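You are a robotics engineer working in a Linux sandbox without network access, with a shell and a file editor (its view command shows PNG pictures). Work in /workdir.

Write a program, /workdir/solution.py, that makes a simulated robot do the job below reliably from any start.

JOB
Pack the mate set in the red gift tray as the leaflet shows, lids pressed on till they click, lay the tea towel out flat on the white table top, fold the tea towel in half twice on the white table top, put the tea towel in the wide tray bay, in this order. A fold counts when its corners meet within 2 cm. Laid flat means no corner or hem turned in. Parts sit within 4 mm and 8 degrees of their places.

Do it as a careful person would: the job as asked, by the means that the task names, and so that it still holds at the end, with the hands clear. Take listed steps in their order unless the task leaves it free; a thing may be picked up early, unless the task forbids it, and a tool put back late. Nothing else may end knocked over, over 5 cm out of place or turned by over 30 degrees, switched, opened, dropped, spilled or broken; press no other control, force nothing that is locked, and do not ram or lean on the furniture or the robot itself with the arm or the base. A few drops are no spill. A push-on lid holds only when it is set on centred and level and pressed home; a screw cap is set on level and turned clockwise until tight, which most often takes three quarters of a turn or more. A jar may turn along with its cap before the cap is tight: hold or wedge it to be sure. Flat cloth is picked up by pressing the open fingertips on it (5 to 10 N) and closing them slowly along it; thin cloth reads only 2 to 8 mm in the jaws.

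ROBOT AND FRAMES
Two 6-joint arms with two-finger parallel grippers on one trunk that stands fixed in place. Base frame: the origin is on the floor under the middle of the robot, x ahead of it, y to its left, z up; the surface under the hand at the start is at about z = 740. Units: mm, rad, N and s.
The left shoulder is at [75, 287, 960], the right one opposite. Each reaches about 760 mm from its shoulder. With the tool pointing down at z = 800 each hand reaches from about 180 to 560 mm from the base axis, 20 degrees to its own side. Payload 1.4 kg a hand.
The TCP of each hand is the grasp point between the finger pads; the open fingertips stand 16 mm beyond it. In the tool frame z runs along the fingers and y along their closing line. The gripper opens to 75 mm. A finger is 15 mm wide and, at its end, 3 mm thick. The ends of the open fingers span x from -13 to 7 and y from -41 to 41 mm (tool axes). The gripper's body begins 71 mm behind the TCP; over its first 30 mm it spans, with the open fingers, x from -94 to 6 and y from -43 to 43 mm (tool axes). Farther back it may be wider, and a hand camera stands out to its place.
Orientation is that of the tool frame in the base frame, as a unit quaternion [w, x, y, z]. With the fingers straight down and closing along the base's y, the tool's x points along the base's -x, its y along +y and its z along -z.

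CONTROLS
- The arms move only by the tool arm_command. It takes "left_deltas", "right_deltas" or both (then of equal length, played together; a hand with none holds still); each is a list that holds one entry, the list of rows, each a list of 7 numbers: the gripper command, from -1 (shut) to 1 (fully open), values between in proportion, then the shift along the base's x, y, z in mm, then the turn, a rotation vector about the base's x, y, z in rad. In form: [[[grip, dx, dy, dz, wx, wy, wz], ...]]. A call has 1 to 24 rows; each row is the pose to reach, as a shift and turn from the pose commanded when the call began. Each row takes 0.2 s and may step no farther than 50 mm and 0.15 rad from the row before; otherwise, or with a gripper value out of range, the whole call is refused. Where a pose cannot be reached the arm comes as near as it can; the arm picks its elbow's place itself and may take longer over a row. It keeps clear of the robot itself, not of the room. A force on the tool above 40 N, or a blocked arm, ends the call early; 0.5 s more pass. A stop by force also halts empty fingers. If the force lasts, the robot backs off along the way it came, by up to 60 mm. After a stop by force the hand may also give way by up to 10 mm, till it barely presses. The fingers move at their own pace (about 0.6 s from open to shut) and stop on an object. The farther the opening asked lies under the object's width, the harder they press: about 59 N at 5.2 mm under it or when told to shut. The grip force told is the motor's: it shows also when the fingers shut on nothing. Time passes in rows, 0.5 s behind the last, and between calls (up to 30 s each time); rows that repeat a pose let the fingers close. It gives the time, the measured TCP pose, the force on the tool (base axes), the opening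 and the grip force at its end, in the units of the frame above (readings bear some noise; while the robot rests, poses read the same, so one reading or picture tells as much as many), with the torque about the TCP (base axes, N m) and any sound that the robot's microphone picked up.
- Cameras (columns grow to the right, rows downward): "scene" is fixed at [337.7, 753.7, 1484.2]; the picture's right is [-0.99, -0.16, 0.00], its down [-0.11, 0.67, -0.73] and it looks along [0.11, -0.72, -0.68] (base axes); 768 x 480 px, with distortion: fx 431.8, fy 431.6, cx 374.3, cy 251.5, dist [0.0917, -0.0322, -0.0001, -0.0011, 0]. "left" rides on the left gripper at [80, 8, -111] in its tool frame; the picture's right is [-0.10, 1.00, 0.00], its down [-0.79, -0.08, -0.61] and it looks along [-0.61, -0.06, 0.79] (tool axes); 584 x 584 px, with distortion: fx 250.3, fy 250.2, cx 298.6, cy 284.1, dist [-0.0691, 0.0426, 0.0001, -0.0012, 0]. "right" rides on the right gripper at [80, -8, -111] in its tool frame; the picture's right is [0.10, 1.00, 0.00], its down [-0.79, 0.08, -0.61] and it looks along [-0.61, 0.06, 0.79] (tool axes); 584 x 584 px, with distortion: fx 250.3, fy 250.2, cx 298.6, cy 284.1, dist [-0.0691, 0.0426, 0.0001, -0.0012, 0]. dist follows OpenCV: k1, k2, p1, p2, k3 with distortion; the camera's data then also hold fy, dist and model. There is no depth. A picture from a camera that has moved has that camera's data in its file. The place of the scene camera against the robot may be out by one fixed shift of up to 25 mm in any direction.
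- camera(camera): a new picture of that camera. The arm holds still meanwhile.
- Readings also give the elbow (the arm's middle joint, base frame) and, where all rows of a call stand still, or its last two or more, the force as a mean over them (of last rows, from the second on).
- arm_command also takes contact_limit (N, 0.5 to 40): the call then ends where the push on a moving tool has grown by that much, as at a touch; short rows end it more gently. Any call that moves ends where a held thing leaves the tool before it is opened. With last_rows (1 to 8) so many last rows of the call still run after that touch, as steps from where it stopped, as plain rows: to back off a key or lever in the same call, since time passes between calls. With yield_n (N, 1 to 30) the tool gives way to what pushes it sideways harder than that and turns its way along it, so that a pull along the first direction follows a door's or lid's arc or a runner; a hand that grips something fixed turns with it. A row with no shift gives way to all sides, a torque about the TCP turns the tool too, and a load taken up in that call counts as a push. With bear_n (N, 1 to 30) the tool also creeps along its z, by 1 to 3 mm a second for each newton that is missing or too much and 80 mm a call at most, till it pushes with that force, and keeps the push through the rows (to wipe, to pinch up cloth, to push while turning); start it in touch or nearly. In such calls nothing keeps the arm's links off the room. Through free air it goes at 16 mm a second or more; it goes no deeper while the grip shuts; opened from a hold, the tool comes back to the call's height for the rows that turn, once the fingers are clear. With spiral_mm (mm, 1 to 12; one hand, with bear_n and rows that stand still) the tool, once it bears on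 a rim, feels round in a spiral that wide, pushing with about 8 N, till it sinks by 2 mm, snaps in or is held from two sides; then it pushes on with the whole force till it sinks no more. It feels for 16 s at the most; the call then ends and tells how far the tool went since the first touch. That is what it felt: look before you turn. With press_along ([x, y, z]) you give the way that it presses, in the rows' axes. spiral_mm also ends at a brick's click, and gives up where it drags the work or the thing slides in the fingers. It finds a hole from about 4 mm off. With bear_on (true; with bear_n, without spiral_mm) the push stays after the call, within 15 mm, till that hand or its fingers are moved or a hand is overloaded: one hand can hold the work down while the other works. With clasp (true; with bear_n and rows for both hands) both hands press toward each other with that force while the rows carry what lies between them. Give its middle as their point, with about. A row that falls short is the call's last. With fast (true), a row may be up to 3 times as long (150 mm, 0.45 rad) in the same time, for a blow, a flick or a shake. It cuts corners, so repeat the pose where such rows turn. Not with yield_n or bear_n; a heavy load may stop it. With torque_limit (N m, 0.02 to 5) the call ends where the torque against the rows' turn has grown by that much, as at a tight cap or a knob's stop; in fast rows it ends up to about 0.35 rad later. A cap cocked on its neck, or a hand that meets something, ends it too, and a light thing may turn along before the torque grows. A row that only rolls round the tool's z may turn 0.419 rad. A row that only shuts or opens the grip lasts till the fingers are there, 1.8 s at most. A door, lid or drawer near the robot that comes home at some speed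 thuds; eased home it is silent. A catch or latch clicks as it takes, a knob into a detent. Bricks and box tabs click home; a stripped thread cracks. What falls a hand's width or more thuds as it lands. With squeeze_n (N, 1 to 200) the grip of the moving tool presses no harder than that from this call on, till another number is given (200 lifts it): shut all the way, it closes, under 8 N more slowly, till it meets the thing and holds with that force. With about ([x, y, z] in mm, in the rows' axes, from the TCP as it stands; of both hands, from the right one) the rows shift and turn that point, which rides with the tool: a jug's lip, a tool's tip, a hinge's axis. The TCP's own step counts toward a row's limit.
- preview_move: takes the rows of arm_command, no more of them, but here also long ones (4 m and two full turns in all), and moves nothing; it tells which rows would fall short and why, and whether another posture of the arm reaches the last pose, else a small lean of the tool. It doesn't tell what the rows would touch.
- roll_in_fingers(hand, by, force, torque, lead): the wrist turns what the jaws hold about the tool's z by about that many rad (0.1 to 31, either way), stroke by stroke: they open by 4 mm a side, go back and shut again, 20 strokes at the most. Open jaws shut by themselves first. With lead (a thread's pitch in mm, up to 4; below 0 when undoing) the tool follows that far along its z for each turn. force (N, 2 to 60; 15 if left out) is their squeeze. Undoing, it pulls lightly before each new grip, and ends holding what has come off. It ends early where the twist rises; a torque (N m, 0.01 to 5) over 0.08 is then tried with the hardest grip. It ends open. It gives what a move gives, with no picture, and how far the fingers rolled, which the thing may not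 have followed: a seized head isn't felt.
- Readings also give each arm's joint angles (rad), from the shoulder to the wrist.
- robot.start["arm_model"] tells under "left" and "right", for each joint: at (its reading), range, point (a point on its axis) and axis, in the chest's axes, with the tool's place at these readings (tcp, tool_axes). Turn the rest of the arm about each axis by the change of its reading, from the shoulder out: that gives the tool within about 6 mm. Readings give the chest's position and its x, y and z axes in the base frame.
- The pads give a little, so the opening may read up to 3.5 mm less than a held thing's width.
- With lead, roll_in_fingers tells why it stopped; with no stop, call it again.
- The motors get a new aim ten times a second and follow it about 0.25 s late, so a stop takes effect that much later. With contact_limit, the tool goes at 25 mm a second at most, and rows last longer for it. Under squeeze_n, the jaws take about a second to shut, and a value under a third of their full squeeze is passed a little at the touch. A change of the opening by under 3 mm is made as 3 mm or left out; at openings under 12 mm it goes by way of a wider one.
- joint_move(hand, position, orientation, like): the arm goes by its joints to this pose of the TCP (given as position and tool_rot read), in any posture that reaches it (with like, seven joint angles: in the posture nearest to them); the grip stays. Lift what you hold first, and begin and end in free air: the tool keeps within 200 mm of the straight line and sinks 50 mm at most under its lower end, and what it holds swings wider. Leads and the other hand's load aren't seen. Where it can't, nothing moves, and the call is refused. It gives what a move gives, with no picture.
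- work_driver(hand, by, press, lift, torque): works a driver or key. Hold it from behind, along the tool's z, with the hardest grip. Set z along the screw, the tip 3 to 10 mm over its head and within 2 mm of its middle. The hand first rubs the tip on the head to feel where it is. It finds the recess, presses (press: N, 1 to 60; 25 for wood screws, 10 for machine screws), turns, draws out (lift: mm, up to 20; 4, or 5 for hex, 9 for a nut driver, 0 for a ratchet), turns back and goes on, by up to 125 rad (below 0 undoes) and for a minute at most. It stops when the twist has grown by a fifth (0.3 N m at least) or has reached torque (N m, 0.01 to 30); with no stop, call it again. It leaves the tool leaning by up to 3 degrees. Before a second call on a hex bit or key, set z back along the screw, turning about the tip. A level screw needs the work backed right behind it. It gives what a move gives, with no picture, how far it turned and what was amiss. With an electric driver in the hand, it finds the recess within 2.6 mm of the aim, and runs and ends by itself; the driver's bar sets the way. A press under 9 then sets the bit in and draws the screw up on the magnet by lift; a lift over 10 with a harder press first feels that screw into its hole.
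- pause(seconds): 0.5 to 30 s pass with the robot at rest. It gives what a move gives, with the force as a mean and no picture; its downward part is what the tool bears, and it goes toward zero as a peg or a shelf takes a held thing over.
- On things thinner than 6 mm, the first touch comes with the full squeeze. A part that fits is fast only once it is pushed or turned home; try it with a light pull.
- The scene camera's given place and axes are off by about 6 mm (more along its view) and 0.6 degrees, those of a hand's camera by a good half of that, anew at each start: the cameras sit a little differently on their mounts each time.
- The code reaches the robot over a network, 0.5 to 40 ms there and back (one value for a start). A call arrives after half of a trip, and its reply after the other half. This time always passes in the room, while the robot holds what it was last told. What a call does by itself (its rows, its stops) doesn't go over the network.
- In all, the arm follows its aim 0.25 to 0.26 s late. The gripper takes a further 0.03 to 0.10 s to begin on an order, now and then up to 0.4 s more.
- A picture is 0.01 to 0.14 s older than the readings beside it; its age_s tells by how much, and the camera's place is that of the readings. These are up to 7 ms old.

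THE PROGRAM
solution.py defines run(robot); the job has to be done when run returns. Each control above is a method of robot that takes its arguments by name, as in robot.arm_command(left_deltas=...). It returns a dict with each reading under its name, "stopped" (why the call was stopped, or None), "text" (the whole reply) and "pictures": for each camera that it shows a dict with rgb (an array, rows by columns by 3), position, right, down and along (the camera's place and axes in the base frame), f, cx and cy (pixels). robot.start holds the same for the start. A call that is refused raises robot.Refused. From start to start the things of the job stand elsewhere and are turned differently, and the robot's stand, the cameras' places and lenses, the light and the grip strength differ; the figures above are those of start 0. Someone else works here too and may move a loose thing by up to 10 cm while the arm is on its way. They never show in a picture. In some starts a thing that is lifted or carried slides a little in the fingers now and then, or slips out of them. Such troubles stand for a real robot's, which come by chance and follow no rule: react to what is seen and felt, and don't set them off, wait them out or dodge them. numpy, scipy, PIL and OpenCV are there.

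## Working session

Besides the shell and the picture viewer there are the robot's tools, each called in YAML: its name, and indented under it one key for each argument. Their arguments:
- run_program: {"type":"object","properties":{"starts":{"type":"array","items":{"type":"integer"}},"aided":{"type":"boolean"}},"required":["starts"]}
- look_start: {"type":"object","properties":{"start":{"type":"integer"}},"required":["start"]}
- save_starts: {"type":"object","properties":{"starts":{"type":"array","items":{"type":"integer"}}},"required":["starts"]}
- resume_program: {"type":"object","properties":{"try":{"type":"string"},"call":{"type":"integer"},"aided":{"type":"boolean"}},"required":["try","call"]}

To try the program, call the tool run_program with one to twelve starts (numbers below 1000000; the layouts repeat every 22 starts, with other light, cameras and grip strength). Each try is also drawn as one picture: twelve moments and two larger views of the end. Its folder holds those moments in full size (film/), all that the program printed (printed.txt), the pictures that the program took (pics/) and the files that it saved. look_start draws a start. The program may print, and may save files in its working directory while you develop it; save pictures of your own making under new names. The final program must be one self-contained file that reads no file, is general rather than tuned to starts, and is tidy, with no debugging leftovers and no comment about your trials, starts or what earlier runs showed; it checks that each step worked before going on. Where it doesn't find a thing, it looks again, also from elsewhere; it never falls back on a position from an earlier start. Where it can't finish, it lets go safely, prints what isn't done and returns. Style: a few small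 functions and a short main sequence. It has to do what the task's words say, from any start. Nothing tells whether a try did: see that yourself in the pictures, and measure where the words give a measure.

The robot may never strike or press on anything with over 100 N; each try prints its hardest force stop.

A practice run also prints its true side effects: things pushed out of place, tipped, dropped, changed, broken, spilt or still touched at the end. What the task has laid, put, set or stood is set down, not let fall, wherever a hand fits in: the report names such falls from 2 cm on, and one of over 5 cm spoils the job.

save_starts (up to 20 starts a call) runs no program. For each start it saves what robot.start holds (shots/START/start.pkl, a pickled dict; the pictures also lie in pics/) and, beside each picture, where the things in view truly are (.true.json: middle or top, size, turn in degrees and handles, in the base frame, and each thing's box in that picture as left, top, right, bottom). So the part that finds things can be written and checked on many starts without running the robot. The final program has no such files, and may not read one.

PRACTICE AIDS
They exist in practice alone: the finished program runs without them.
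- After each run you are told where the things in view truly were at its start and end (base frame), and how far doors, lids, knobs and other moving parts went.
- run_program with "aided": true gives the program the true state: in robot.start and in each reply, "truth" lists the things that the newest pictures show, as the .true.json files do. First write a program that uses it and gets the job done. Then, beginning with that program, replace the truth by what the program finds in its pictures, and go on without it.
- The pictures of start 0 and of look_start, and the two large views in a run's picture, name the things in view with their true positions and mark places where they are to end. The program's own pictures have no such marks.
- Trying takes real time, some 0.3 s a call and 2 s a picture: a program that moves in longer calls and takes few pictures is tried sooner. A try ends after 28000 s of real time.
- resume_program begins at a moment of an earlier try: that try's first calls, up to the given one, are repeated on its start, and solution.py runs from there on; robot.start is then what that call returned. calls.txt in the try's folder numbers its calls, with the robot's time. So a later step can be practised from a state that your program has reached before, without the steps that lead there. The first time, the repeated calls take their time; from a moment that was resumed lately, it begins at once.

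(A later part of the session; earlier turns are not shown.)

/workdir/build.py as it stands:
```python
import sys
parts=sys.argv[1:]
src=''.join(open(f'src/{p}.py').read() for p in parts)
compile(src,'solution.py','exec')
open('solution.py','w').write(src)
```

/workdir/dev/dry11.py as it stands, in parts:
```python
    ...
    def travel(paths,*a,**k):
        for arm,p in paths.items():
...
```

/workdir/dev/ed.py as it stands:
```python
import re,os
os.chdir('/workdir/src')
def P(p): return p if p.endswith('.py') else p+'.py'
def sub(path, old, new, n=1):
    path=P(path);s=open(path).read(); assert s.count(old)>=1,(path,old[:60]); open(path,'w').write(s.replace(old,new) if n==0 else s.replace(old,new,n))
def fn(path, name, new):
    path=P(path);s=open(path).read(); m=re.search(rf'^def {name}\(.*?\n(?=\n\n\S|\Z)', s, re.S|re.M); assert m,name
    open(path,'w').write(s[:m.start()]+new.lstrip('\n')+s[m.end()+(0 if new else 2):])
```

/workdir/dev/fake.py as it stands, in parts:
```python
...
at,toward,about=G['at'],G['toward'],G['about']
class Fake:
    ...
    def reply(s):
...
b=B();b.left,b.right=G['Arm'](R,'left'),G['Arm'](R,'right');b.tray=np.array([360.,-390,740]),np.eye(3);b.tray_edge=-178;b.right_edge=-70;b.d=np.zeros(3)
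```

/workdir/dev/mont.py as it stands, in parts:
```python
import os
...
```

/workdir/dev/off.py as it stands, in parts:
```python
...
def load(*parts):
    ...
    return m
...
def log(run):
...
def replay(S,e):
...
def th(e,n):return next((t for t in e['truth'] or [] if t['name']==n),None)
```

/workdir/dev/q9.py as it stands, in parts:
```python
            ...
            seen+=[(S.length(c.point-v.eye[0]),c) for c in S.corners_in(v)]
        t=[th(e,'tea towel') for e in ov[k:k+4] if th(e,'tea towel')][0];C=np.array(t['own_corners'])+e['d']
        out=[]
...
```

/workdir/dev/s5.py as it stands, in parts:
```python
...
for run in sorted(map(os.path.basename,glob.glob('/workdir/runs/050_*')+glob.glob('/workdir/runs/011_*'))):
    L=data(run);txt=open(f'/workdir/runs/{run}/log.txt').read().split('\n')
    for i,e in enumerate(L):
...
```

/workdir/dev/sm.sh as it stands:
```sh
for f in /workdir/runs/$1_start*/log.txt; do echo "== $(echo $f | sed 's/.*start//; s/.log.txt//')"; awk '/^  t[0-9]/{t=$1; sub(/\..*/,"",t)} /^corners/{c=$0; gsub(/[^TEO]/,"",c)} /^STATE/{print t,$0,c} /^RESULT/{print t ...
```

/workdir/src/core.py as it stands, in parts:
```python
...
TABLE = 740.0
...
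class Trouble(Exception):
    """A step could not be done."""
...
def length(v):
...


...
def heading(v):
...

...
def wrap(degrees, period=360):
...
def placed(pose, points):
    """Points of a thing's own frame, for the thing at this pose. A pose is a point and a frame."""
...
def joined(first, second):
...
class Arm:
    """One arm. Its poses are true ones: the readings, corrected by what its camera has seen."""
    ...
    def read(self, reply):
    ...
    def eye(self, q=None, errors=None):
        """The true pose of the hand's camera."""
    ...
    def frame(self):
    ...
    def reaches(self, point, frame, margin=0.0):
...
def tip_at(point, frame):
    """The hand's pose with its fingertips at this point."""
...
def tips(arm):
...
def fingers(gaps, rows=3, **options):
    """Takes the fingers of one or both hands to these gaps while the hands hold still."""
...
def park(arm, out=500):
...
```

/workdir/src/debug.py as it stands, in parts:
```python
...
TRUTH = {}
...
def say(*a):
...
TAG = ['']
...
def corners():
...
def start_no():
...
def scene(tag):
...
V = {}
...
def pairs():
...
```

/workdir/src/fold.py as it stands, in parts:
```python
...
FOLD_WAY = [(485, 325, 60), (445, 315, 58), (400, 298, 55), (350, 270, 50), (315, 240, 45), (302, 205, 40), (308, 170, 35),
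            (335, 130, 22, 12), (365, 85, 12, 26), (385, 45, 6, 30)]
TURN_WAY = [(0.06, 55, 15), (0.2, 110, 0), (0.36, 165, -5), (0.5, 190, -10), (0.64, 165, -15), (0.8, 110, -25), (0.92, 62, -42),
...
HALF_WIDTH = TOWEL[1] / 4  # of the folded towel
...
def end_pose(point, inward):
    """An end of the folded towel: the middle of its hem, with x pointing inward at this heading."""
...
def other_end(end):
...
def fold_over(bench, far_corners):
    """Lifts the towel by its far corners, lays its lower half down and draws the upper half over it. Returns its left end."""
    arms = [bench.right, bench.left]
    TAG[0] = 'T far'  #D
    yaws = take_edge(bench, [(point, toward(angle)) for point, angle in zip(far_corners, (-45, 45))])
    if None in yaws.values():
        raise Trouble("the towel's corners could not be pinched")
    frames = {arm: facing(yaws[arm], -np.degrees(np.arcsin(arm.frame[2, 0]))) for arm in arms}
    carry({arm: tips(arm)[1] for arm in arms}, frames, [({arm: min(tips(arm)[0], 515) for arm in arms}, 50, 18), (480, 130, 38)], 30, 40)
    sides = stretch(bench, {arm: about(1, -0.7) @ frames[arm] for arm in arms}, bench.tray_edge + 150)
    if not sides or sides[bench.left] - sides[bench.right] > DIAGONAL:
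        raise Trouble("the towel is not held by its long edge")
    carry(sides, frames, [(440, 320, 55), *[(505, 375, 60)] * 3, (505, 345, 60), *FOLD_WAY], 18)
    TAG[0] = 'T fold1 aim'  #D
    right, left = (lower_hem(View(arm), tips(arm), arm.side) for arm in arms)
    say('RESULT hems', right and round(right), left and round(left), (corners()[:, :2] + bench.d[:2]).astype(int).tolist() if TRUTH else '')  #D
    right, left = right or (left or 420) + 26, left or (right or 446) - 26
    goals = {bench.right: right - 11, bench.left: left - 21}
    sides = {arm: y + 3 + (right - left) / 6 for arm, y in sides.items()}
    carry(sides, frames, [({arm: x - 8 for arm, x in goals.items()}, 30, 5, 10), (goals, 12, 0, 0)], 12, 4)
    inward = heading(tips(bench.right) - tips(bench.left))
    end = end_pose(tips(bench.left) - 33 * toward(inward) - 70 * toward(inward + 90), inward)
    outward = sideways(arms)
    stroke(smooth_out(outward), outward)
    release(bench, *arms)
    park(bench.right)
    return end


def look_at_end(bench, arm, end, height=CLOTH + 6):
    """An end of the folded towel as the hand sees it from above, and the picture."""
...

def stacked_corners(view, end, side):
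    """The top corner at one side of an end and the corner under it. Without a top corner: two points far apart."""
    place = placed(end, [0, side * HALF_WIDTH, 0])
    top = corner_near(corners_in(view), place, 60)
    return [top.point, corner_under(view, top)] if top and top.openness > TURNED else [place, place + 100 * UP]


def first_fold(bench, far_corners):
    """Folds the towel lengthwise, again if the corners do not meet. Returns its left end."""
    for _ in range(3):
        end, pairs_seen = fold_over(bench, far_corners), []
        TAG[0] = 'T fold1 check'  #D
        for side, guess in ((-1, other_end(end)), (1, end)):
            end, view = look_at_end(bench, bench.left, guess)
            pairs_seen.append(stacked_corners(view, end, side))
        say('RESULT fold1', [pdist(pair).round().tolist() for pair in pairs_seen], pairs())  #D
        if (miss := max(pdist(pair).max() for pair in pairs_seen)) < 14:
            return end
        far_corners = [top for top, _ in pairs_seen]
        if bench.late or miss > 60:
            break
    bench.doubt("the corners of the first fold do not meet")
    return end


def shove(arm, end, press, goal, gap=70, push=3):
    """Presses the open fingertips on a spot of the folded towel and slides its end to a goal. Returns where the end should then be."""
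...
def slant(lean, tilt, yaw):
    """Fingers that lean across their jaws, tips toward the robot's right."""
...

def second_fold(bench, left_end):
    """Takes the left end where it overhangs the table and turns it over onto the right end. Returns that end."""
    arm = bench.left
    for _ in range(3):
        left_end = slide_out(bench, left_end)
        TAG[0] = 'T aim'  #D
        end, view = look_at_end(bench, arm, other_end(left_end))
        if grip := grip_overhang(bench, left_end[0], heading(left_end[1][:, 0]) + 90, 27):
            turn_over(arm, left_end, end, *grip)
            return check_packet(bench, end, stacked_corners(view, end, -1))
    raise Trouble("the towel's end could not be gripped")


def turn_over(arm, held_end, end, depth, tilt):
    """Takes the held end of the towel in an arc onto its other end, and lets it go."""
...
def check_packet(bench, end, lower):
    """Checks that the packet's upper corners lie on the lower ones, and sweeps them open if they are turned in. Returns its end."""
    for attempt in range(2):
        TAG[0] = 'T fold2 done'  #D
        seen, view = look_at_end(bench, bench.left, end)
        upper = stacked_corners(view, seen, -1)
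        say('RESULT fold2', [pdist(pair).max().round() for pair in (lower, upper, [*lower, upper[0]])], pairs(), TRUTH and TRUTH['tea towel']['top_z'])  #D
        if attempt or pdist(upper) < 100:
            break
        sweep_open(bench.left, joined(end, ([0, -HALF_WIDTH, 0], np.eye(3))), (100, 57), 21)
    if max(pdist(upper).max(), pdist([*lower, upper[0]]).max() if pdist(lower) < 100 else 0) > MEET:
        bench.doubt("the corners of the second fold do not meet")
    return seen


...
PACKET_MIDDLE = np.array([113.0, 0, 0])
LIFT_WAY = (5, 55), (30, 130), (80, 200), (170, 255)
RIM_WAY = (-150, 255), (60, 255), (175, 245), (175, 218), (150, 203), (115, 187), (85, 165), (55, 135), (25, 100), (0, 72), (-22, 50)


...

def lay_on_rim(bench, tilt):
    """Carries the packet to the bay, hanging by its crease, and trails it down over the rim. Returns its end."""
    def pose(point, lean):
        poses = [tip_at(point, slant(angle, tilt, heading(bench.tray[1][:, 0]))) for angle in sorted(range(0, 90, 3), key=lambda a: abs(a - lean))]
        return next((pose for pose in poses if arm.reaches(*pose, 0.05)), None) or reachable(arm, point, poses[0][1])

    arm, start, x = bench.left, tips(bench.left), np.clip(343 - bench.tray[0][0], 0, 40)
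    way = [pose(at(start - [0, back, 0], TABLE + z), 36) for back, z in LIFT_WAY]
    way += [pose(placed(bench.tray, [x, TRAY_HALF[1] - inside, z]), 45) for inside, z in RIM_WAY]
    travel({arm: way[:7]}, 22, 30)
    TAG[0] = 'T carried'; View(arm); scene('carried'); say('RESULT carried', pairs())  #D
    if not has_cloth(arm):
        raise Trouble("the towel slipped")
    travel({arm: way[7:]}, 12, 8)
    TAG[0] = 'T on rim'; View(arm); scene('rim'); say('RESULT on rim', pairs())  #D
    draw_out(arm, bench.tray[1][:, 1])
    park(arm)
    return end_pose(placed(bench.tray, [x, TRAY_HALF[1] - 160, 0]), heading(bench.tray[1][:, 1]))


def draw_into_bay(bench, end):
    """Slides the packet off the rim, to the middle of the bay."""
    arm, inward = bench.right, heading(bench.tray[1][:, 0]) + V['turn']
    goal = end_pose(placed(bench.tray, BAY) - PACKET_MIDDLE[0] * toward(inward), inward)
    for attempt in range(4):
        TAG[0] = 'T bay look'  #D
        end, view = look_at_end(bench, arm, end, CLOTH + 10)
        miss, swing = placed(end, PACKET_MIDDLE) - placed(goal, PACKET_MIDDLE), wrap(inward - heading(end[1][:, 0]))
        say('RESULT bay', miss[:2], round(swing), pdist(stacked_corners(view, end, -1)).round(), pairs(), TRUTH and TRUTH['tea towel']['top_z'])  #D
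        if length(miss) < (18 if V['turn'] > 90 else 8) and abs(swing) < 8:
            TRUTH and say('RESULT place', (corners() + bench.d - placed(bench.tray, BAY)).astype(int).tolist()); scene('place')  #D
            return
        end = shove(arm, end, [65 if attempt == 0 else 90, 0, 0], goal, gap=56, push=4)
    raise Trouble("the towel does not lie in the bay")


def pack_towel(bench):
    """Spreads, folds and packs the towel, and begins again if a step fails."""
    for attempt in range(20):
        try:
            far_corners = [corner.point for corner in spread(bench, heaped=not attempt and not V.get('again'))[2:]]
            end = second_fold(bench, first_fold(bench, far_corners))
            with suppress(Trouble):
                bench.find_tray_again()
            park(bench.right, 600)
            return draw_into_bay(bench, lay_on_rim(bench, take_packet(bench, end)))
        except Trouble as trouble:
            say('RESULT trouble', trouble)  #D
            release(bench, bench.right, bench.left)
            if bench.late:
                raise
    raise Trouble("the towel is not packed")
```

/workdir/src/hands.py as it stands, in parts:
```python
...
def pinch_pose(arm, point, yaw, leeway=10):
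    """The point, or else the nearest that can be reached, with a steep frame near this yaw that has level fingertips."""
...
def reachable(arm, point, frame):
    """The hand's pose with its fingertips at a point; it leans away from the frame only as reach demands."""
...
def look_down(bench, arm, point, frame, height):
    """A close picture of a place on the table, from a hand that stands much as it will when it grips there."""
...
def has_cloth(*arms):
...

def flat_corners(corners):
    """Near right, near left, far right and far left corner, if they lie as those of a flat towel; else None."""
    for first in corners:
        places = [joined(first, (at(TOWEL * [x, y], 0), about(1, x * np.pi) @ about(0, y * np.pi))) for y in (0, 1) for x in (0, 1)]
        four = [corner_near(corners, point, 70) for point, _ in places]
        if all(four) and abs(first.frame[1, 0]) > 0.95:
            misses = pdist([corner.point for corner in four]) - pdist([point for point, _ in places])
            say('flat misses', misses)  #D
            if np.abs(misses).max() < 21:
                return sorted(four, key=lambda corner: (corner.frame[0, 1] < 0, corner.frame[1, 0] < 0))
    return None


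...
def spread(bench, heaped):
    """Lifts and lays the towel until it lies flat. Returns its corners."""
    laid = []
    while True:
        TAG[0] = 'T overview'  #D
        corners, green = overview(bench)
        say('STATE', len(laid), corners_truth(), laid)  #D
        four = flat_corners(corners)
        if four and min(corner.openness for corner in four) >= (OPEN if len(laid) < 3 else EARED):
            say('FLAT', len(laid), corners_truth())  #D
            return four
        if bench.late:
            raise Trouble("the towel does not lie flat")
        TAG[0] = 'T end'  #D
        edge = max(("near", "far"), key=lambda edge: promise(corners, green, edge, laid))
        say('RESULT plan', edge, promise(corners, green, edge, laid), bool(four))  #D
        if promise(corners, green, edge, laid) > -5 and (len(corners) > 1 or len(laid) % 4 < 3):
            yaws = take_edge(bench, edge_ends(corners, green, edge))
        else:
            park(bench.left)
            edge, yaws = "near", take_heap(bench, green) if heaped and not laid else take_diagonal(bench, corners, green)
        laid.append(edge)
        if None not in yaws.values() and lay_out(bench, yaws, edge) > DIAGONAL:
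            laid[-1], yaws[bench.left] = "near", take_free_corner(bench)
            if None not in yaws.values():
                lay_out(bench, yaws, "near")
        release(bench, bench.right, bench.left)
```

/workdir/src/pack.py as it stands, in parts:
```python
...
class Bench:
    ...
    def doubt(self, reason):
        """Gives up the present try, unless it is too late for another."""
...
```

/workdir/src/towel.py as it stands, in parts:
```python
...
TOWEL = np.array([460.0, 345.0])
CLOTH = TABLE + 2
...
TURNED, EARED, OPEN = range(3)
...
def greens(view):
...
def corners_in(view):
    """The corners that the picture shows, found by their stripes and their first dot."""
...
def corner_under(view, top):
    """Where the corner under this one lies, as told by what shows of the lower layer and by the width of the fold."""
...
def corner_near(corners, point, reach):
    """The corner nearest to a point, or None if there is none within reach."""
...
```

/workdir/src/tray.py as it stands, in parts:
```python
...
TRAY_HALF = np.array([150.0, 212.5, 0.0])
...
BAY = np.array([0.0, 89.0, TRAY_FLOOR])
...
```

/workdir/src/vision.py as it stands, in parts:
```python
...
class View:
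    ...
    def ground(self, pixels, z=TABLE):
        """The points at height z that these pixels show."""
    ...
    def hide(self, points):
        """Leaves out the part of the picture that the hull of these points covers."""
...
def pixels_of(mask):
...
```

```bash
cd /workdir/dev; cat off.py | head -40; cat > e63.py <<'E'
from off import *
import re
S=load('core','vision','tray','towel'); S.say=lambda*a:None
np.set_printoptions(precision=0,suppress=True)
for run in sorted(glob.glob('/workdir/runs/05[234]_start*')):
    run=run.split('/')[-1]
    if 'fold1 aim' not in open(f'/workdir/runs/{run}/log.txt').read(): continue
    L=log(run)
    for i,e in enumerate(L):
        if e['tag']=='T fold1 aim' and e['cam']=='right':
            out=[]
            for f,side in((e,-1),(L[i+1],1)):
                v=replay(S,f);a=S.Arm.__new__(S.Arm);a.__dict__.update(f['arm']);tip=S.tips(a)
                p=v.ground(S.pixels_of(S.greens(v)),S.CLOTH)-tip
                p=p[(np.abs(p[:,0]-30)<90)&(np.abs(p[:,1]*side-24)<26)]
                if len(p)<40: out+=[np.nan]*3;continue
                x=np.percentile(p[:,0],99)
                q=v.ground(S.pixels_of(S.greens(v)),S.CLOTH)-tip
                q=q[(np.abs(q[:,0]-x+6)<8)&(np.abs(q[:,1]*side-30)<45)]
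                out+=[tip[0]+x,np.percentile(q[:,1]*side,98),tip[1]]
            t=next((th(g,'tea towel') for g in L[i+2:i+5] if th(g,'tea towel') and g['tag']=='T fold1 check'),None)
            if t is None: continue
            c=np.array(t['own_corners']);o=np.array(out)
            top=c[np.argsort(np.array(th(e,'tea towel')['own_corners'])[:,2])]  # low, low, high, high
            lo=top[:2][np.argsort(top[:2,1])];hi=top[2:][np.argsort(top[2:,1])]
            app=3+(o[0]-o[3])/6 if run[2]=='4' else 0
            err=(hi-lo)[:,1]
            print(run[:3]+run[9:].ljust(3),'hems',o[[0,3]],'outer',o[[1,4]],'span',round(o[5]-o[2]),'pred',round((o[4]-o[1])/2),'skew',round((o[0]-o[3]-7)*.45),'need',round(app-err.mean()),'err',err,'free',(o[[1,4]]+np.array([app-err[0],err[1]-app])))
E
python3 e63.py
```

```text
"""offline harness: load src parts, rebuild Views from logs"""
import sys,pickle,cv2,glob,types,numpy as np
from mont import mont
np.set_printoptions(precision=1,suppress=True,linewidth=200)
def load(*parts):
    m=types.ModuleType('S');m.FITS=[];m.SCORE=[0,0];m.keep=m.note=lambda *a,**k:None;m.say=lambda *a:None
    for p in parts:exec(compile(open(f'/workdir/src/{p}.py').read(),p+'.py','exec'),m.__dict__)
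    return m
class Rob:
    def __init__(s,start):s.start=start;s.pic=None
    def camera(s,camera):return dict(pictures={camera:s.pic})
def start(n):return pickle.load(open(f'/workdir/shots/{n}/start.pkl','rb'))
def view(S,arm,pic):
    arm.robot.pic=pic;return S.View(arm)
def log(run):
    L=pickle.load(open(glob.glob(f'/workdir/runs/{run}')[0]+'/log.pkl','rb'))
    for e in L:
        if e['pic']['rgb'].ndim<3:e['pic']['rgb']=cv2.imdecode(e['pic']['rgb'],1)
    return L
def replay(S,e):
    del S.FITS[:-3];arm=S.Arm.__new__(S.Arm);arm.__dict__.update(e['arm']);arm.robot=Rob(None);v=view(S,arm,e['pic']);v.raw=e['pic']['rgb'];return v
def canvas(v,sc=2,gamma=.75):
    im=getattr(v,'raw',v.rgb*190);im=(np.clip(im/255.,0,1)**gamma*255).astype(np.uint8)
    return cv2.resize(im[...,::-1],None,fx=sc,fy=sc,interpolation=cv2.INTER_CUBIC)
def dots(im,uv,sc=2,col=(0,255,255),r=1):
    for u in (np.reshape(uv,(-1,2))+.5)*sc-.5:
        if abs(u).max()<5000:cv2.circle(im,(int(u[0]*16),int(u[1]*16)),int(16*r),col,-1,cv2.LINE_AA,4)
    return im
def drawfit(S,v,pose,sc=2,im=None,k=-1):
    im=canvas(v,sc) if im is None else im;found,hit=S.FITS[k];i=0
    for w,P,px,n in found:
        h=hit[i:i+len(P)];i+=len(P)
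        if w is v:uv=v.project(S.placed(pose,P));dots(im,uv[h],sc,(0,255,0));dots(im,uv[~h],sc,(255,0,255))
    return im
def crop(im,uv,r,sc=2):
    u,w=(np.array(uv)*sc).astype(int);r=int(r*sc);return cv2.getRectSubPix(im,(2*r,2*r),(float(u),float(w)))
def th(e,n):return next((t for t in e['truth'] or [] if t['name']==n),None)
0531   hems [453. 419.] outer [ 8. 28.] span 391 pred 10 skew 12 need 9 err [-9. -9.] free [17. 19.]
05311  hems [436. 426.] outer [11. 12.] span 400 pred 1 skew 1 need 10 err [-15.  -6.] free [26.  6.]
05311  hems [447. 421.] outer [13. 37.] span 378 pred 12 skew 8 need 10 err [-14.  -7.] free [27. 30.]
05316  hems [445. 414.] outer [ 8. 33.] span 383 pred 13 skew 11 need 12 err [-10. -14.] free [18. 19.]
05316  hems [441. 420.] outer [11. 36.] span 376 pred 13 skew 7 need 10 err [ -7. -12.] free [18. 24.]
0533   hems [439. 423.] outer [25. 28.] span 377 pred 1 skew 4 need 4 err [-4. -3.] free [29. 25.]
05331  hems [449. 415.] outer [11. 39.] span 374 pred 14 skew 12 need 13 err [-14. -12.] free [25. 27.]
05337  hems [454. 416.] outer [ 6. 34.] span 388 pred 14 skew 14 need 22 err [-20. -23.] free [26. 11.]
05337  hems [396. 378.] outer [ 1. 55.] span 375 pred 27 skew 5 need 44 err [-42. -45.] free [43. 10.]
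05337  hems [388. 386.] outer [-0.  3.] span 371 pred 1 skew -2 need 76 err [-142.  -10.] free [142.  -7.]
05337  hems [379. 401.] outer [ 5. 35.] span 393 pred 15 skew -13 need 52 err [-54. -49.] free [ 59. -14.]
05350  hems [343. 399.] outer [ 4. 30.] span 404 pred 13 skew -28 need 69 err [-57. -81.] free [ 61. -51.]
05350  hems [439. 394.] outer [15. 19.] span 391 pred 2 skew 17 need 7 err [ -2. -12.] free [17.  7.]
05366  hems [450. 416.] outer [15. 24.] span 391 pred 5 skew 12 need 6 err [-5. -8.] free [20. 16.]
05373  hems [464. 428.] outer [16. 34.] span 375 pred 9 skew 13 need 2 err [-2. -1.] free [18. 33.]
05376  hems [442. 419.] outer [19. 35.] span 381 pred 8 skew 7 need 8 err [-8. -9.] free [27. 26.]
0538   hems [441. 431.] outer [23. 10.] span 398 pred -6 skew 2 need 2 err [ 6. -9.] free [17.  1.]
0541   hems [440. 398.] outer [ 3. 33.] span 394 pred 15 skew 16 need 25 err [-13. -17.] free [26.  5.]
05437  hems [444. 403.] outer [11. 34.] span 381 pred 11 skew 15 need 20 err [ -6. -14.] free [27. 10.]
05439  hems [439. 437.] outer [29.  3.] span 400 pred -13 skew -3 need -17 err [46. -6.] free [-14.  -6.]
05450  hems [444. 396.] outer [10. 27.] span 390 pred 9 skew 19 need 30 err [ -5. -33.] free [ 26. -17.]
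05466  hems [437. 411.] outer [13. 22.] span 398 pred 5 skew 9 need 9 err [ 2. -5.] free [18. 10.]
05476  hems [449. 412.] outer [12. 26.] span 399 pred 7 skew 13 need 15 err [-2. -9.] free [23.  8.]
05478  hems [449. 424.] outer [16. 17.] span 400 pred 0 skew 8 need 11 err [-1. -7.] free [24.  3.]
0548   hems [447. 443.] outer [30.  3.] span 395 pred -13 skew -1 need -6 err [12.  7.] free [21.  6.]
```

```bash
cd /workdir; bash dev/sm.sh 053 | grep -E "^==|STATE| lay |uncurl|trouble" | grep -v "not to be seen" | sed 's/\[near[a-z,]*\]//; s/\[far[a-z,]*\]//' | cut -c1-100 | awk '/^==/{n=0} {n++; if(n<24) print}' | head -190
```

```text
== 1
t41 STATE 0 [-318,-494,-235,-246,-321,-274],[0,0,18,0],0.16,825.0 [] 
t138 lay near 390
t157 STATE 1 [3,9,-20,1,-16,4],[0,0,0,0],0.97,756.0  OOOO
t387 STATE 0 [-453,-577,-343,-334,-575,-456],[3,2,0,6],0.26,769.0 [] OO
t514 lay near 459
t560 lay near 417
t578 STATE 1 [-32,-41,-73,-79,-75,-5],[2,20,3,22],0.83,775.0  EOE
t624 lay far 397
t643 STATE 2 [-3,10,1,-3,-8,7],[13,14,0,7],0.99,760.0  EOOO
t650 uncurl 0 [194.3 -48. ] E -0.31 [-3,10,1,-3,-8,7],[13,14,0,7],0.99,760.0
t664 uncurl 1 [194.3 -48. ] T -0.04 [4,7,4,3,4,5],[12,10,0,7],1.0,757.0
t687 uncurl 2 [194.3 -48. ] T -0.04 [3,6,4,2,3,4],[11,10,0,7],1.0,758.0
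t724 STATE 3 [0,-4,4,-1,-6,-15],[12,9,0,7],0.98,757.0  O
t855 lay near 507
t896 lay near 337
t915 STATE 4 [-95,-68,-105,-28,-150,-71],[45,0,6,1],0.76,786.0  T
t962 lay far 392
t981 STATE 5 [-62,-15,-33,-33,-101,-30],[17,0,0,43],0.91,784.0  OTTE
t1037 lay near 376
t1056 STATE 6 [-98,-41,-14,-30,-78,-15],[0,1,0,34],0.93,775.0  OE
== 11
t41 STATE 0 [-302,-482,-203,-233,-275,-227],[0,0,14,0],0.19,820.0 [] 
t142 lay near 372
t162 STATE 1 [4,-42,-63,-8,-16,-22],[0,0,0,0],0.9,777.0  OO
t220 lay far 376
t239 STATE 2 [8,-1,-6,-3,-3,-6],[0,0,0,0],0.96,758.0  OOOO
t483 STATE 0 [-450,-554,-345,-335,-571,-442],[13,15,10,16],0.13,773.0 [] E
t567 lay near 557
t607 lay near 406
t626 STATE 1 [0,-45,-121,-92,-67,3],[7,0,2,17],0.78,763.0  OO
t680 lay far 377
t699 STATE 2 [9,11,-3,5,6,11],[6,3,0,15],1.0,756.0  OOOO
t952 STATE 0 [-449,-562,-329,-345,-545,-426],[6,5,8,5],0.21,786.0 [] EE
t1016 lay near 294
t1034 STATE 1 [-456,-576,-97,-345,-324,-209],[12,12,14,18],0.3,785.0  
== 16
t314 STATE 0 [-298,-488,-227,-231,-292,-266],[0,0,0,0],0.18,815.0 [] 
t407 lay near 378
t426 STATE 1 [-7,1,0,-18,-16,1],[0,13,0,0],0.95,755.0  OO
t492 lay far 371
t511 STATE 2 [8,9,4,1,5,5],[0,9,0,0],1.0,750.0  OOOO
t856 STATE 0 [-451,-561,-333,-341,-564,-440],[8,6,5,5],0.19,785.0 [] EO
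t926 lay near 529
t964 lay near 380
t982 STATE 1 [6,-64,-152,-102,-85,-22],[6,0,2,27],0.71,770.0  OO
t1026 lay far 392
t1045 STATE 2 [-7,11,-14,-14,-29,6],[0,0,0,20],0.98,761.0  OOEO
t1049 uncurl 0 [559.8 398.7] E 0.15 [-7,11,-14,-14,-29,6],[0,0,0,20],0.98,761.0
t1063 uncurl 1 [559.8 398.7] T 0.13 [-8,10,-8,-11,-23,7],[0,0,0,20],0.99,761.0
t1086 uncurl 2 [559.8 398.7] T 0.13 [-42,-8,-27,-16,-50,3],[0,0,-2,20],0.89,762.0
== 3
t41 STATE 0 [-303,-491,-233,-245,-304,-273],[0,0,41,0],0.17,825.0 [] 
t127 lay near 358
t146 STATE 1 [6,-37,-27,-3,-25,-59],[0,2,0,0],0.92,766.0  ETO
t152 uncurl 0 [193.9 -69.1] E -0.55 [6,-37,-27,-3,-25,-59],[0,2,0,0],0.92,766.0
t167 uncurl 1 [193.9 -69.1] T -0.55 [5,-15,-7,4,-28,-54],[0,2,0,0],0.95,757.0
t190 uncurl 2 [193.9 -69.1] T -0.55 [2,1,-7,5,-29,-35],[0,2,0,0],0.96,757.0
t196 uncurl 0 [178.4 397.9] T -0.55 [2,1,-7,5,-29,-35],[0,2,0,0],0.96,757.0
t219 uncurl 1 [178.4 397.9] T 0.33 [8,3,-8,4,-26,-33],[0,2,0,-15],0.97,757.0
t242 uncurl 2 [178.4 397.9] T 0.33 [5,-3,-114,-8,-95,-26],[-4,2,-22,-104],0.82,757.0
t246 uncurl 0 [533.4 411.5] T 0.33 [5,-3,-114,-8,-95,-26],[-4,2,-22,-104],0.82,757.0
t267 uncurl 1 [533.4 411.5] T 0.33 [5,-3,-114,-8,-95,-26],[-4,2,-22,-104],0.82,757.0
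t289 uncurl 2 [533.4 411.5] T 0.33 [5,-3,-114,-8,-95,-26],[-4,2,-22,-104],0.82,757.0
t308 STATE 2 [5,-3,-114,-8,-95,-26],[-4,2,-22,-104],0.82,757.0  OO
t361 lay near 357
t379 STATE 3 [-24,-76,-256,-187,-232,-50],[0,2,7,14],0.47,766.0  OT
t432 lay far 381
t450 STATE 4 [7,5,-3,0,0,2],[0,5,0,0],0.99,750.0  OOOO
t685 STATE 0 [-450,-536,-348,-319,-567,-421],[5,5,5,8],0.2,776.0 [] EE
t751 lay near 403
t769 STATE 1 [-27,-225,-338,-19,-150,-106],[30,0,0,29],0.54,779.0  OO
t830 lay far 414
t849 STATE 2 [-2,-8,-214,-5,-245,-17],[0,0,0,0],0.7,761.0  OOEO
== 31
t42 STATE 0 [-309,-481,-233,-228,-311,-282],[0,0,0,0],0.19,821.0 [] 
t131 lay near 378
t150 STATE 1 [7,7,-38,-6,-34,-7],[0,0,0,0],0.95,763.0  OOO
t154 uncurl 0 [187.3 392.8] T 0.85 [7,7,-38,-6,-34,-7],[0,0,0,0],0.95,763.0
t177 uncurl 1 [187.3 392.8] T 0.85 [10,4,-14,2,-7,-5],[0,0,0,-1],0.99,754.0
t200 uncurl 2 [187.3 392.8] T -0.06 [9,0,-104,-13,-88,-25],[0,0,0,-104],0.88,755.0
t221 STATE 2 [9,0,-104,-13,-88,-25],[0,0,0,-104],0.88,755.0  OO
t266 lay far 411
t285 STATE 3 [6,-1,0,-1,7,1],[0,0,1,0],0.99,750.0  OOOO
t497 STATE 0 [-452,-573,-343,-332,-574,-452],[3,2,0,7],0.26,764.0 [] OO
t610 lay near 480
t652 lay near 374
t670 STATE 1 [-36,-53,-89,-74,-72,-4],[2,0,4,10],0.76,765.0  O
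t726 lay far 374
t745 STATE 2 [7,-39,5,-36,-25,-60],[0,20,9,8],0.92,769.0  OOO
t751 uncurl 0 [593.6 -66. ] T 0.84 [7,-39,5,-36,-25,-60],[0,20,9,8],0.92,769.0
t773 uncurl 1 [593.6 -66. ] T 0.84 [2,-34,3,-43,-34,-53],[0,20,0,8],0.91,766.0
t795 uncurl 2 [593.6 -66. ] T 0.84 [2,-33,3,-45,-34,-50],[0,20,0,8],0.91,767.0
t835 STATE 3 [-13,-37,7,-36,-31,-49],[0,14,0,8],0.9,768.0  OO
t885 lay near 380
t904 STATE 4 [-6,11,1,-5,-12,7],[0,0,0,9],0.97,754.0  O
t923 STATE 5 [-6,11,1,-5,-12,7],[0,0,0,9],0.97,754.0  O
== 37
t41 STATE 0 [-306,-497,-241,-242,-315,-287],[0,0,7,0],0.17,820.0 [] 
t145 lay near 378
t164 STATE 1 [2,-2,4,-17,2,9],[0,0,0,0],0.97,757.0  OO
t242 lay far 378
t261 STATE 2 [6,6,6,1,10,7],[0,0,2,0],1.0,748.0  OOOO
t503 trouble the folded towel is not where it should be
t512 STATE 0 [-13,-272,-280,-197,-119,-134],[0,0,0,7],0.38,778.0 [] OO
t564 lay near 411
t582 STATE 1 [-65,-171,-277,-176,-110,7],[3,1,0,3],0.6,769.0  OO
t667 lay far 371
t686 STATE 2 [-1,-1,-4,-14,-7,4],[0,11,0,0],0.97,752.0  OOOO
t759 trouble the folded towel is not where it should be
t767 STATE 0 [-6,-69,-300,-251,-171,-1],[0,0,0,2],0.51,774.0 [] TOT
t822 lay near 371
t840 STATE 1 [-26,-106,-331,-312,-153,-1],[0,9,0,16],0.45,767.0  O
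t894 lay far 373
t913 STATE 2 [2,-48,-10,-24,-17,-55],[2,13,0,0],0.92,763.0  OO
t966 lay near 371
t985 STATE 3 [7,8,-19,-1,-6,10],[4,11,0,0],0.96,759.0  OOOO
t1034 lay far 391
t1053 STATE 4 [5,14,-38,-1,-69,-38],[2,11,0,0],0.98,752.0  OOTO
t1057 uncurl 0 [562.9 397.7] T 0.83 [5,14,-38,-1,-69,-38],[2,11,0,0],0.98,752.0
== 39
t41 STATE 0 [-298,-488,-225,-228,-291,-259],[0,0,5,0],0.18,823.0 [] 
t137 lay near 384
t156 STATE 1 [-1,-18,-40,8,4,8],[0,0,0,0],0.98,758.0  OOTO
t160 uncurl 0 [541.6 399.3] T 1.02 [-1,-18,-40,8,4,8],[0,0,0,0],0.98,758.0
t182 uncurl 1 [541.6 399.3] T 1.02 [3,-9,-31,8,0,3],[0,0,0,0],0.96,757.0
t204 uncurl 2 [541.6 399.3] T 0.46 [-2,-37,-67,7,-5,-3],[0,0,0,0],0.95,762.0
t225 STATE 2 [-2,-37,-67,7,-5,-3],[0,0,0,0],0.95,762.0  OOO
t230 uncurl 0 [644.1 478.9] T 0.63 [-2,-37,-67,7,-5,-3],[0,0,0,0],0.95,762.0
t253 uncurl 1 [644.1 478.9] T 0.51 [0,-35,-78,9,-55,-54],[0,0,0,-61],0.91,761.0
t276 uncurl 2 [644.1 478.9] T 1.01 [-26,-62,-110,6,-149,-130],[-23,0,0,-149],0.75,775.0
t296 STATE 3 [-26,-62,-110,6,-149,-130],[-23,0,0,-149],0.75,775.0  O
t470 lay near 546
t510 lay near 378
t528 STATE 4 [-64,-56,-14,-86,-458,-253],[0,2,15,5],0.4,767.0  E
t590 lay far 503
t610 STATE 5 [-36,-33,-12,-1,-435,-5],[18,8,8,2],0.55,768.0  O
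t678 lay far 509
t697 STATE 6 [-38,-17,-27,-8,-446,-30],[10,16,0,3],0.47,780.0  O
t761 lay far 442
t781 STATE 7 [-69,-155,-46,-4,-401,-9],[0,11,1,3],0.48,776.0  O
t914 lay near 499
t956 lay near 370
== 50
t273 STATE 0 [-309,-492,-226,-238,-302,-269],[0,0,15,0],0.18,819.0 [] T
t367 lay near 393
t386 STATE 1 [6,0,1,-3,8,6],[0,0,5,1],0.97,749.0  OOOO
t481 trouble the folded towel is not where it should be
t489 STATE 0 [-19,-201,-267,-229,-58,-3],[6,2,0,0],0.43,766.0 [] OT
t555 lay near 429
t573 STATE 1 [-62,-262,-207,-101,-50,-4],[12,0,0,0],0.64,766.0  OOO
t646 lay far 380
t666 STATE 2 [5,8,1,8,10,11],[0,0,0,0],0.99,747.0  OOOO
t824 trouble the folded towel is not where it should be
t832 STATE 0 [-459,-568,-343,-342,-575,-456],[19,0,1,16],0.26,771.0 [] 
t988 lay near 443
t1013 STATE 1 [-20,-139,-293,-329,-124,-12],[0,2,1,0],0.34,780.0  OO
t1069 lay far 441
t1084 STATE 2 [-10,-257,-20,-214,-22,-25],[10,1,0,0],0.66,765.0  OOE
== 66
t281 STATE 0 [-298,-485,-233,-240,-299,-270],[0,0,8,0],0.17,822.0 [] 
t369 lay near 393
t388 STATE 1 [4,6,-22,1,-10,6],[0,6,0,0],0.97,757.0  OOO
t392 uncurl 0 [173.5 399.2] T 0.7 [4,6,-22,1,-10,6],[0,6,0,0],0.97,757.0
t417 uncurl 1 [173.5 399.2] T -0.3 [4,2,-86,0,-54,-1],[0,6,-13,-70],0.89,747.0
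t442 uncurl 2 [173.5 399.2] T 1.16 [-4,-51,-168,-105,-101,-6],[-22,6,-107,-162],0.65,747.0
t462 STATE 2 [-4,-51,-168,-105,-101,-6],[-22,6,-107,-162],0.65,747.0  OE
t509 lay far 375
t528 STATE 3 [8,12,1,6,7,10],[0,7,0,0],1.0,748.0  OOO
t532 uncurl 0 [199.2 415. ] O 0.72 [8,12,1,6,7,10],[0,7,0,0],1.0,748.0
t751 STATE 0 [-453,-541,-329,-316,-559,-410],[5,12,8,5],0.15,782.0 [] 
t832 lay near 543
== 73
t42 STATE 0 [-308,-492,-198,-239,-276,-232],[0,0,8,1],0.19,820.0 [] 
t138 lay near 398
t157 STATE 1 [5,7,-9,-1,-4,5],[0,2,0,1],0.98,751.0  OOO
t161 uncurl 0 [176.8 445.6] O 1.23 [5,7,-9,-1,-4,5],[0,2,0,1],0.98,751.0
t419 STATE 0 [-451,-560,-348,-341,-568,-444],[7,6,5,9],0.18,789.0 [] E
t501 lay near 468
t522 STATE 1 [-73,-187,-294,-201,-189,-50],[30,0,0,19],0.36,771.0  TE
t584 lay far 386
t603 STATE 2 [-5,-144,-321,-246,-96,0],[5,4,0,0],0.54,766.0  OOET
t648 lay near 363
t667 STATE 3 [-14,-132,-324,4,-119,9],[4,0,0,0],0.62,772.0  O
t782 lay near 544
t823 lay near 395
t841 STATE 4 [-21,-65,-55,-96,-408,-219],[13,1,10,2],0.38,770.0  OE
t909 lay far 463
t924 STATE 5 [-87,-120,-71,-5,-416,-13],[12,1,3,12],0.53,784.0  O
t981 lay far 485
```

```bash
cd /workdir; for f in fold hands towel; do cp src/$f.py src/${f}_v10.py; done; cd dev; cat > e64.py <<'E'
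from ed import *
sub('fold','''(335, 130, 22, 12), (365, 85, 12, 26), (385, 45, 6, 30)]''','''(335, 130, 22, 12), (358, 88, 12, 26)]''')
sub('fold','''(505, 345, 60), *FOLD_WAY], 18)''','''(505, 345, 60), *FOLD_WAY, ({bench.right: 385, bench.left: 368}, 48, 6, 30)], 18)''')
sub('fold','''y + 3 + (right - left) / 6''','''y + 0.45 * (right - left - 5)''')
fn('fold','first_fold','''def first_fold(bench, far_corners):
    """Folds the towel lengthwise, again if the corners do not meet. Returns its left end and how far the lower layer sticks out there."""
    for _ in range(3):
        end, seen = fold_over(bench, far_corners), []
        TAG[0] = 'T fold1 check'  #D
        for side, guess in ((-1, other_end(end)), (1, end)):
            end, view = look_at_end(bench, bench.left, guess)
            seen += [pair] if (pair := stacked_corners(view, end, side)) else []
        say('RESULT fold1', [pdist(pair).round().tolist() for pair in seen], pairs())  #D
        miss = max((length(top - under) for top, under in seen), default=np.inf)
        if miss < 17 or len(seen) < 2 or bench.late:
            break
        far_corners = [top for top, _ in seen]
    if miss > MEET:
        bench.doubt("the corners of the first fold do not meet")
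    return end, sum((top - under) @ end[1][:, 0] for top, under in seen)
''')
fn('fold','stacked_corners','''def stacked_corners(view, end, side):
    """The top corner at one side of an end and the corner under it; nothing if the top corner does not lie open."""
    top = corner_near(corners_in(view), placed(end, [0, side * HALF_WIDTH, 0]), 60)
    return [top.point, corner_under(view, top)] if top and top.openness > TURNED else []
''')
sub('fold','def second_fold(bench, left_end):','def second_fold(bench, left_end, excess):')
sub('fold','''            turn_over(arm, left_end, end, *grip)
''','''            turn_over(arm, left_end, end, grip[0] + 0.8 * excess, grip[1])
''')
sub('fold','''        say('RESULT fold2', [pdist(pair).max().round() for pair in (lower, upper, [*lower, upper[0]])], pairs(), TRUTH and TRUTH['tea towel']['top_z'])  #D
        if attempt or pdist(upper) < 100:
''','''        say('RESULT fold2', [pair and pdist(pair).max().round() for pair in (lower, upper, lower + upper if upper else [])], pairs(), TRUTH and TRUTH['tea towel']['top_z'])  #D
        if attempt or upper:
''')
sub('fold','''    if max(pdist(upper).max(), pdist([*lower, upper[0]]).max() if pdist(lower) < 100 else 0) > MEET:''','''    if not upper or max(length(upper[0] - point) for point in upper + lower) > MEET:''')
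sub('fold','''LIFT_WAY = (5, 55), (30, 130), (80, 200), (170, 255)
RIM_WAY = (-150, 255), (60, 255), (175, 245), (175, 218), (150, 203), (115, 187), (85, 165), (55, 135), (25, 100), (0, 72), (-22, 50)
''','''FLIP_WAY = (10, 55, 28), (50, 115, 15), (120, 160, 0), (210, 175, -10), (300, 165, -20), (380, 130, -25), (460, 95, -25)
RIM_WAY = (-130, 85), (-50, 100), (20, 105), (90, 90), (150, 65)
''')
fn('fold','lay_on_rim','''def trail_over_rim(bench, tilt):
    """Turns the packet over by its crease and trails it into the bay until only its hems lie on the rim. Returns its end."""
    def pose(point, lean):
        poses = [tip_at(point, slant(angle, tilt, heading(bench.tray[1][:, 0]))) for angle in sorted(range(-30, 90, 3), key=lambda a: abs(a - lean))]
        return next((pose for pose in poses if arm.reaches(*pose, 0.05)), None) or reachable(arm, point, poses[0][1])

    arm, start, x = bench.left, tips(bench.left), np.clip(330 - bench.tray[0][0], -20, 20)
    way = [pose(at(start - [0, back, 0], TABLE + z * V['high']), lean) for back, z, lean in FLIP_WAY]
    travel({arm: way[:4]}, 20, 30); scene('flip1')  #D
    travel({arm: way[4:6]}, 20, 30); scene('flip2'); way = way[6:]  #D
    travel({arm: way + [pose(placed(bench.tray, [x, TRAY_HALF[1] - inside, z]), -15) for inside, z in RIM_WAY[:2]]}, 20, 30)
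    TAG[0] = 'T carried'; scene('carried'); say('RESULT carried', pairs())  #D
    if not has_cloth(arm):
        raise Trouble("the towel slipped")
    travel({arm: [pose(placed(bench.tray, [x, TRAY_HALF[1] - inside, z]), 0) for inside, z in RIM_WAY[2:]]}, 15, 10)
    TAG[0] = 'T on rim'; scene('rim'); say('RESULT on rim', pairs(), tips(arm) - bench.tray[0], arm.frame[:, 2])  #D
    point = tips(arm)
    fingers({arm: 40}, 5)
    travel({arm: [pose(point + [0, back, z], 0) for back, z in ((10, 15), (40, 60), (150, 120))]}, 15, 30)
    scene('free')  #D
    park(arm)
    return end_pose(placed(bench.tray, [x, TRAY_HALF[1] + 45, 0]), heading(-bench.tray[1][:, 1]))
''')
fn('fold','draw_into_bay','''def draw_into_bay(bench, end):
    """Slides the packet off the rim and turns it, so that it lies lengthwise in the middle of the bay."""
    arm, goal = bench.right, joined(bench.tray, (at(BAY, 2) - PACKET_MIDDLE, np.eye(3)))
    for attempt in range(5):
        TAG[0] = 'T bay look'  #D
        end, view = look_at_end(bench, arm, end, CLOTH + (10 if attempt else 28))
        miss, swing = placed(end, PACKET_MIDDLE) - placed(goal, PACKET_MIDDLE), wrap(heading(goal[1][:, 0]) - heading(end[1][:, 0]))
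        say('RESULT bay', miss[:2], round(swing), [pdist(p).round() for p in [stacked_corners(view, end, 1)] if p], pairs(), TRUTH and TRUTH['tea towel']['top_z'])  #D
        if length(miss) < 14 + 2 * attempt and abs(swing) < 8:
            TRUTH and say('RESULT place', (corners() + bench.d - placed(bench.tray, BAY)).astype(int).tolist()); scene('place')  #D
            return
        end = shove(arm, end, PACKET_MIDDLE + [np.clip(miss[1] - 40, 0, 60), 0, 0], goal, gap=56, push=4)
    raise Trouble("the towel does not lie in the bay")
''')
sub('fold','second_fold(bench, first_fold(bench, far_corners))','second_fold(bench, *first_fold(bench, far_corners))')
sub('fold','lay_on_rim(bench, take_packet','trail_over_rim(bench, take_packet')
fn('hands','flat_corners','''def look_closer(bench, place):
    """The corner at this pose as a close picture shows it, or None."""
    arm, other = (bench.left, bench.right)[::1 if place[1][1, 0] < 0 else -1]
    park(other)
    inside = placed(place, [30, 20, 0])
    TAG[0] = 'T closer'  #D
    return corner_near(corners_in(look_down(bench, arm, inside, pinch_pose(arm, inside, 0, 90)[1], 170)), place[0], 40)


def flat_corners(bench, corners):
    """Near right, near left, far right and far left corner, if they lie as those of a flat towel; else None."""
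    for first in corners:
        places = [joined(first, (at(TOWEL * [x, y], 0), about(1, x * np.pi) @ about(0, y * np.pi))) for y in (0, 1) for x in (0, 1)]
        four = [corner_near(corners, point, 70) for point, _ in places]
        if four.count(None) < 2 and abs(first.frame[1, 0]) > 0.95:
            four = [corner or look_closer(bench, place) for corner, place in zip(four, places)]
            say('RESULT four', [c and 'TEO'[c.openness] for c in four], all(four) and pdist([c.point for c in four]) - pdist([p for p, _ in places]))  #D
            if all(four) and np.abs(pdist([corner.point for corner in four]) - pdist([point for point, _ in places])).max() < 21:
                return sorted(four, key=lambda corner: (corner.frame[0, 1] < 0, corner.frame[1, 0] < 0))
            break
    return None
''')
sub('hands','four = flat_corners(corners)','four = flat_corners(bench, corners)')
E
python3 e64.py; cd ..; grep -n "BAY =" src/*.py | head -2; cat > src/x34.py <<'E'
PATIENCE = 5000
STOP = 560
MEET = 40
class Stop(Exception): pass
_note = note
def note(reply, *a):
    _note(reply, *a)
    if reply['time_s'] > STOP: raise Stop()
_towel_view = towel_view
def pack_set(b):
    V['high'] = 1.2 if start_no() % 2 else 1.0
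def towel_view(b, *a):
    view = _towel_view(b, *a)
    for name, r, h in (('green tin lid', 48, 22), ('green yerba tin', 48, 58)):
        if name in TRUTH:
            view.hide(np.array([TRUTH[name]['centre'] + b.d + [x, y, z] for x in (-r, r) for y in (-r, r) for z in (-h, h)]))
    return view
E
python3 build.py core vision tray parts pack towel hands fold main debug x34; cd dev; cat fake.py; grep -n "def hide" -A10 ../src/vision.py
```

```text
src/tray.py:15:BAY = np.array([0.0, 89.0, TRAY_FLOOR])
"""a crude stand-in robot for dry runs of the towel code"""
import sys,pickle,numpy as np,cv2,os
from scipy.spatial.transform import Rotation as Ro
os.chdir('/tmp')
G={};exec(compile(open('/workdir/solution.py').read(),'solution.py','exec'),G)
at,toward,about=G['at'],G['toward'],G['about']
class Fake:
    class Refused(Exception):pass
    def __init__(s):
        s.start=pickle.load(open('/workdir/shots/0/start.pkl','rb'));s.st={k:v for k,v in s.start.items()};s.t=0;s.calls=0
        s.mount={n:G['joined'](G['undone'](s.pose(n)),G['camera_pose'](s.start['pictures'][n])) for n in('left','right')}
        s.towel=(at([208,-70],742),about(2,np.pi/2)@about(0,np.pi));s.size=(460,345);s.rays={}
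    def pose(s,n):
        w,x,y,z=s.st[n+'_tool_rot'];return np.array(s.st[n+'_position'],float),Ro.from_quat([x,y,z,w]).as_matrix()
    def reply(s):
        s.calls+=1;c=[G['placed'](s.towel,p).tolist() for p in([0,0,0],[460,0,0],[460,345,0],[0,345,0])]
        return dict(s.st,time_s=s.t,stopped=None,text='',truth=[dict(name='tea towel',own_corners=c,lies_open=1,centre=[0,0,0],top_z=745),dict(name='red gift tray',centre=[360,-390,757])])
    def arm_command(s,**k):
        for n in('left','right'):
            if n+'_deltas' in k:
                rows=np.array(k[n+'_deltas'][0]);assert 1<=len(rows)<=24 and np.isfinite(rows).all()
                p,f=s.pose(n);r=rows[-1];x,y,z,w=Ro.from_matrix(G['turn'](r[4:])@f).as_quat()
                s.st[n+'_position']=p+r[1:4];s.st[n+'_tool_rot']=[w,x,y,z];s.st[n+'_opening']=max(2,(r[0]+1)*37.5);s.st[n+'_grasp_force']=50*(r[0]<-.9)
        s.t+=.5+.2*len(rows);return s.reply()
    def camera(s,camera):
        P=dict(s.start['pictures'][camera])
        if camera!='scene':
            p,f=G['joined'](s.pose(camera),s.mount[camera]);P.update(position=p,right=f[:,0],down=f[:,1],along=f[:,2])
            if camera not in s.rays:
                uv=np.stack(np.meshgrid(np.arange(584.),np.arange(584.)),-1).reshape(-1,1,2)
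                s.rays[camera]=np.c_[cv2.undistortPoints(uv,np.array([[P['f'],0,P['cx']],[0,P['fy'],P['cy']],[0,0,1]]),np.array(P['dist'],float))[:,0],np.ones(len(uv))]
            d=s.rays[camera]@f.T;g=p+d*(742-p[2])/np.minimum(d[:,2:],-.01);x,y,_=G['placed'](G['undone'](s.towel),g).T
            on=(x>0)&(x<s.size[0])&(y>0)&(y<s.size[1]);e=np.minimum(x,460-x)
            gr=((e>18.6)&(e<34.6))|((e>46)&(e<53))|((e>80)&((((x-101.5+32.125)%64.25-32.125)/8.2)**2+(((y-48+41.5)%83-41.5)/15.8)**2<1))
            im=np.full((len(g),3),185,np.uint8);im[on]=200;im[on&gr]=(50,120,70);P['rgb']=im.reshape(584,584,3)
        return dict(s.reply(),pictures={camera:P})
R=Fake();G['ROBOT'].append(R) if 'ROBOT' in G else 0
class B:pass
b=B();b.left,b.right=G['Arm'](R,'left'),G['Arm'](R,'right');b.tray=np.array([360.,-390,740]),np.eye(3);b.tray_edge=-178;b.right_edge=-70;b.d=np.zeros(3)
59:    def hide(self, points):
60-        """Leaves out the part of the picture that the hull of these points covers."""
61-        ahead = points[placed(undone(self.eye), points)[:, 2] > 15]
62-        if len(ahead):
63-            cv2.fillConvexPoly(self.free, cv2.convexHull(np.int32(self.project(ahead))), 0)
64-
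65-    def shows(self, points):
66-        return sample(self.free, self.project(points), 0) > 0
67-
68-
69-def sample(layer, pixels, order=1):
```

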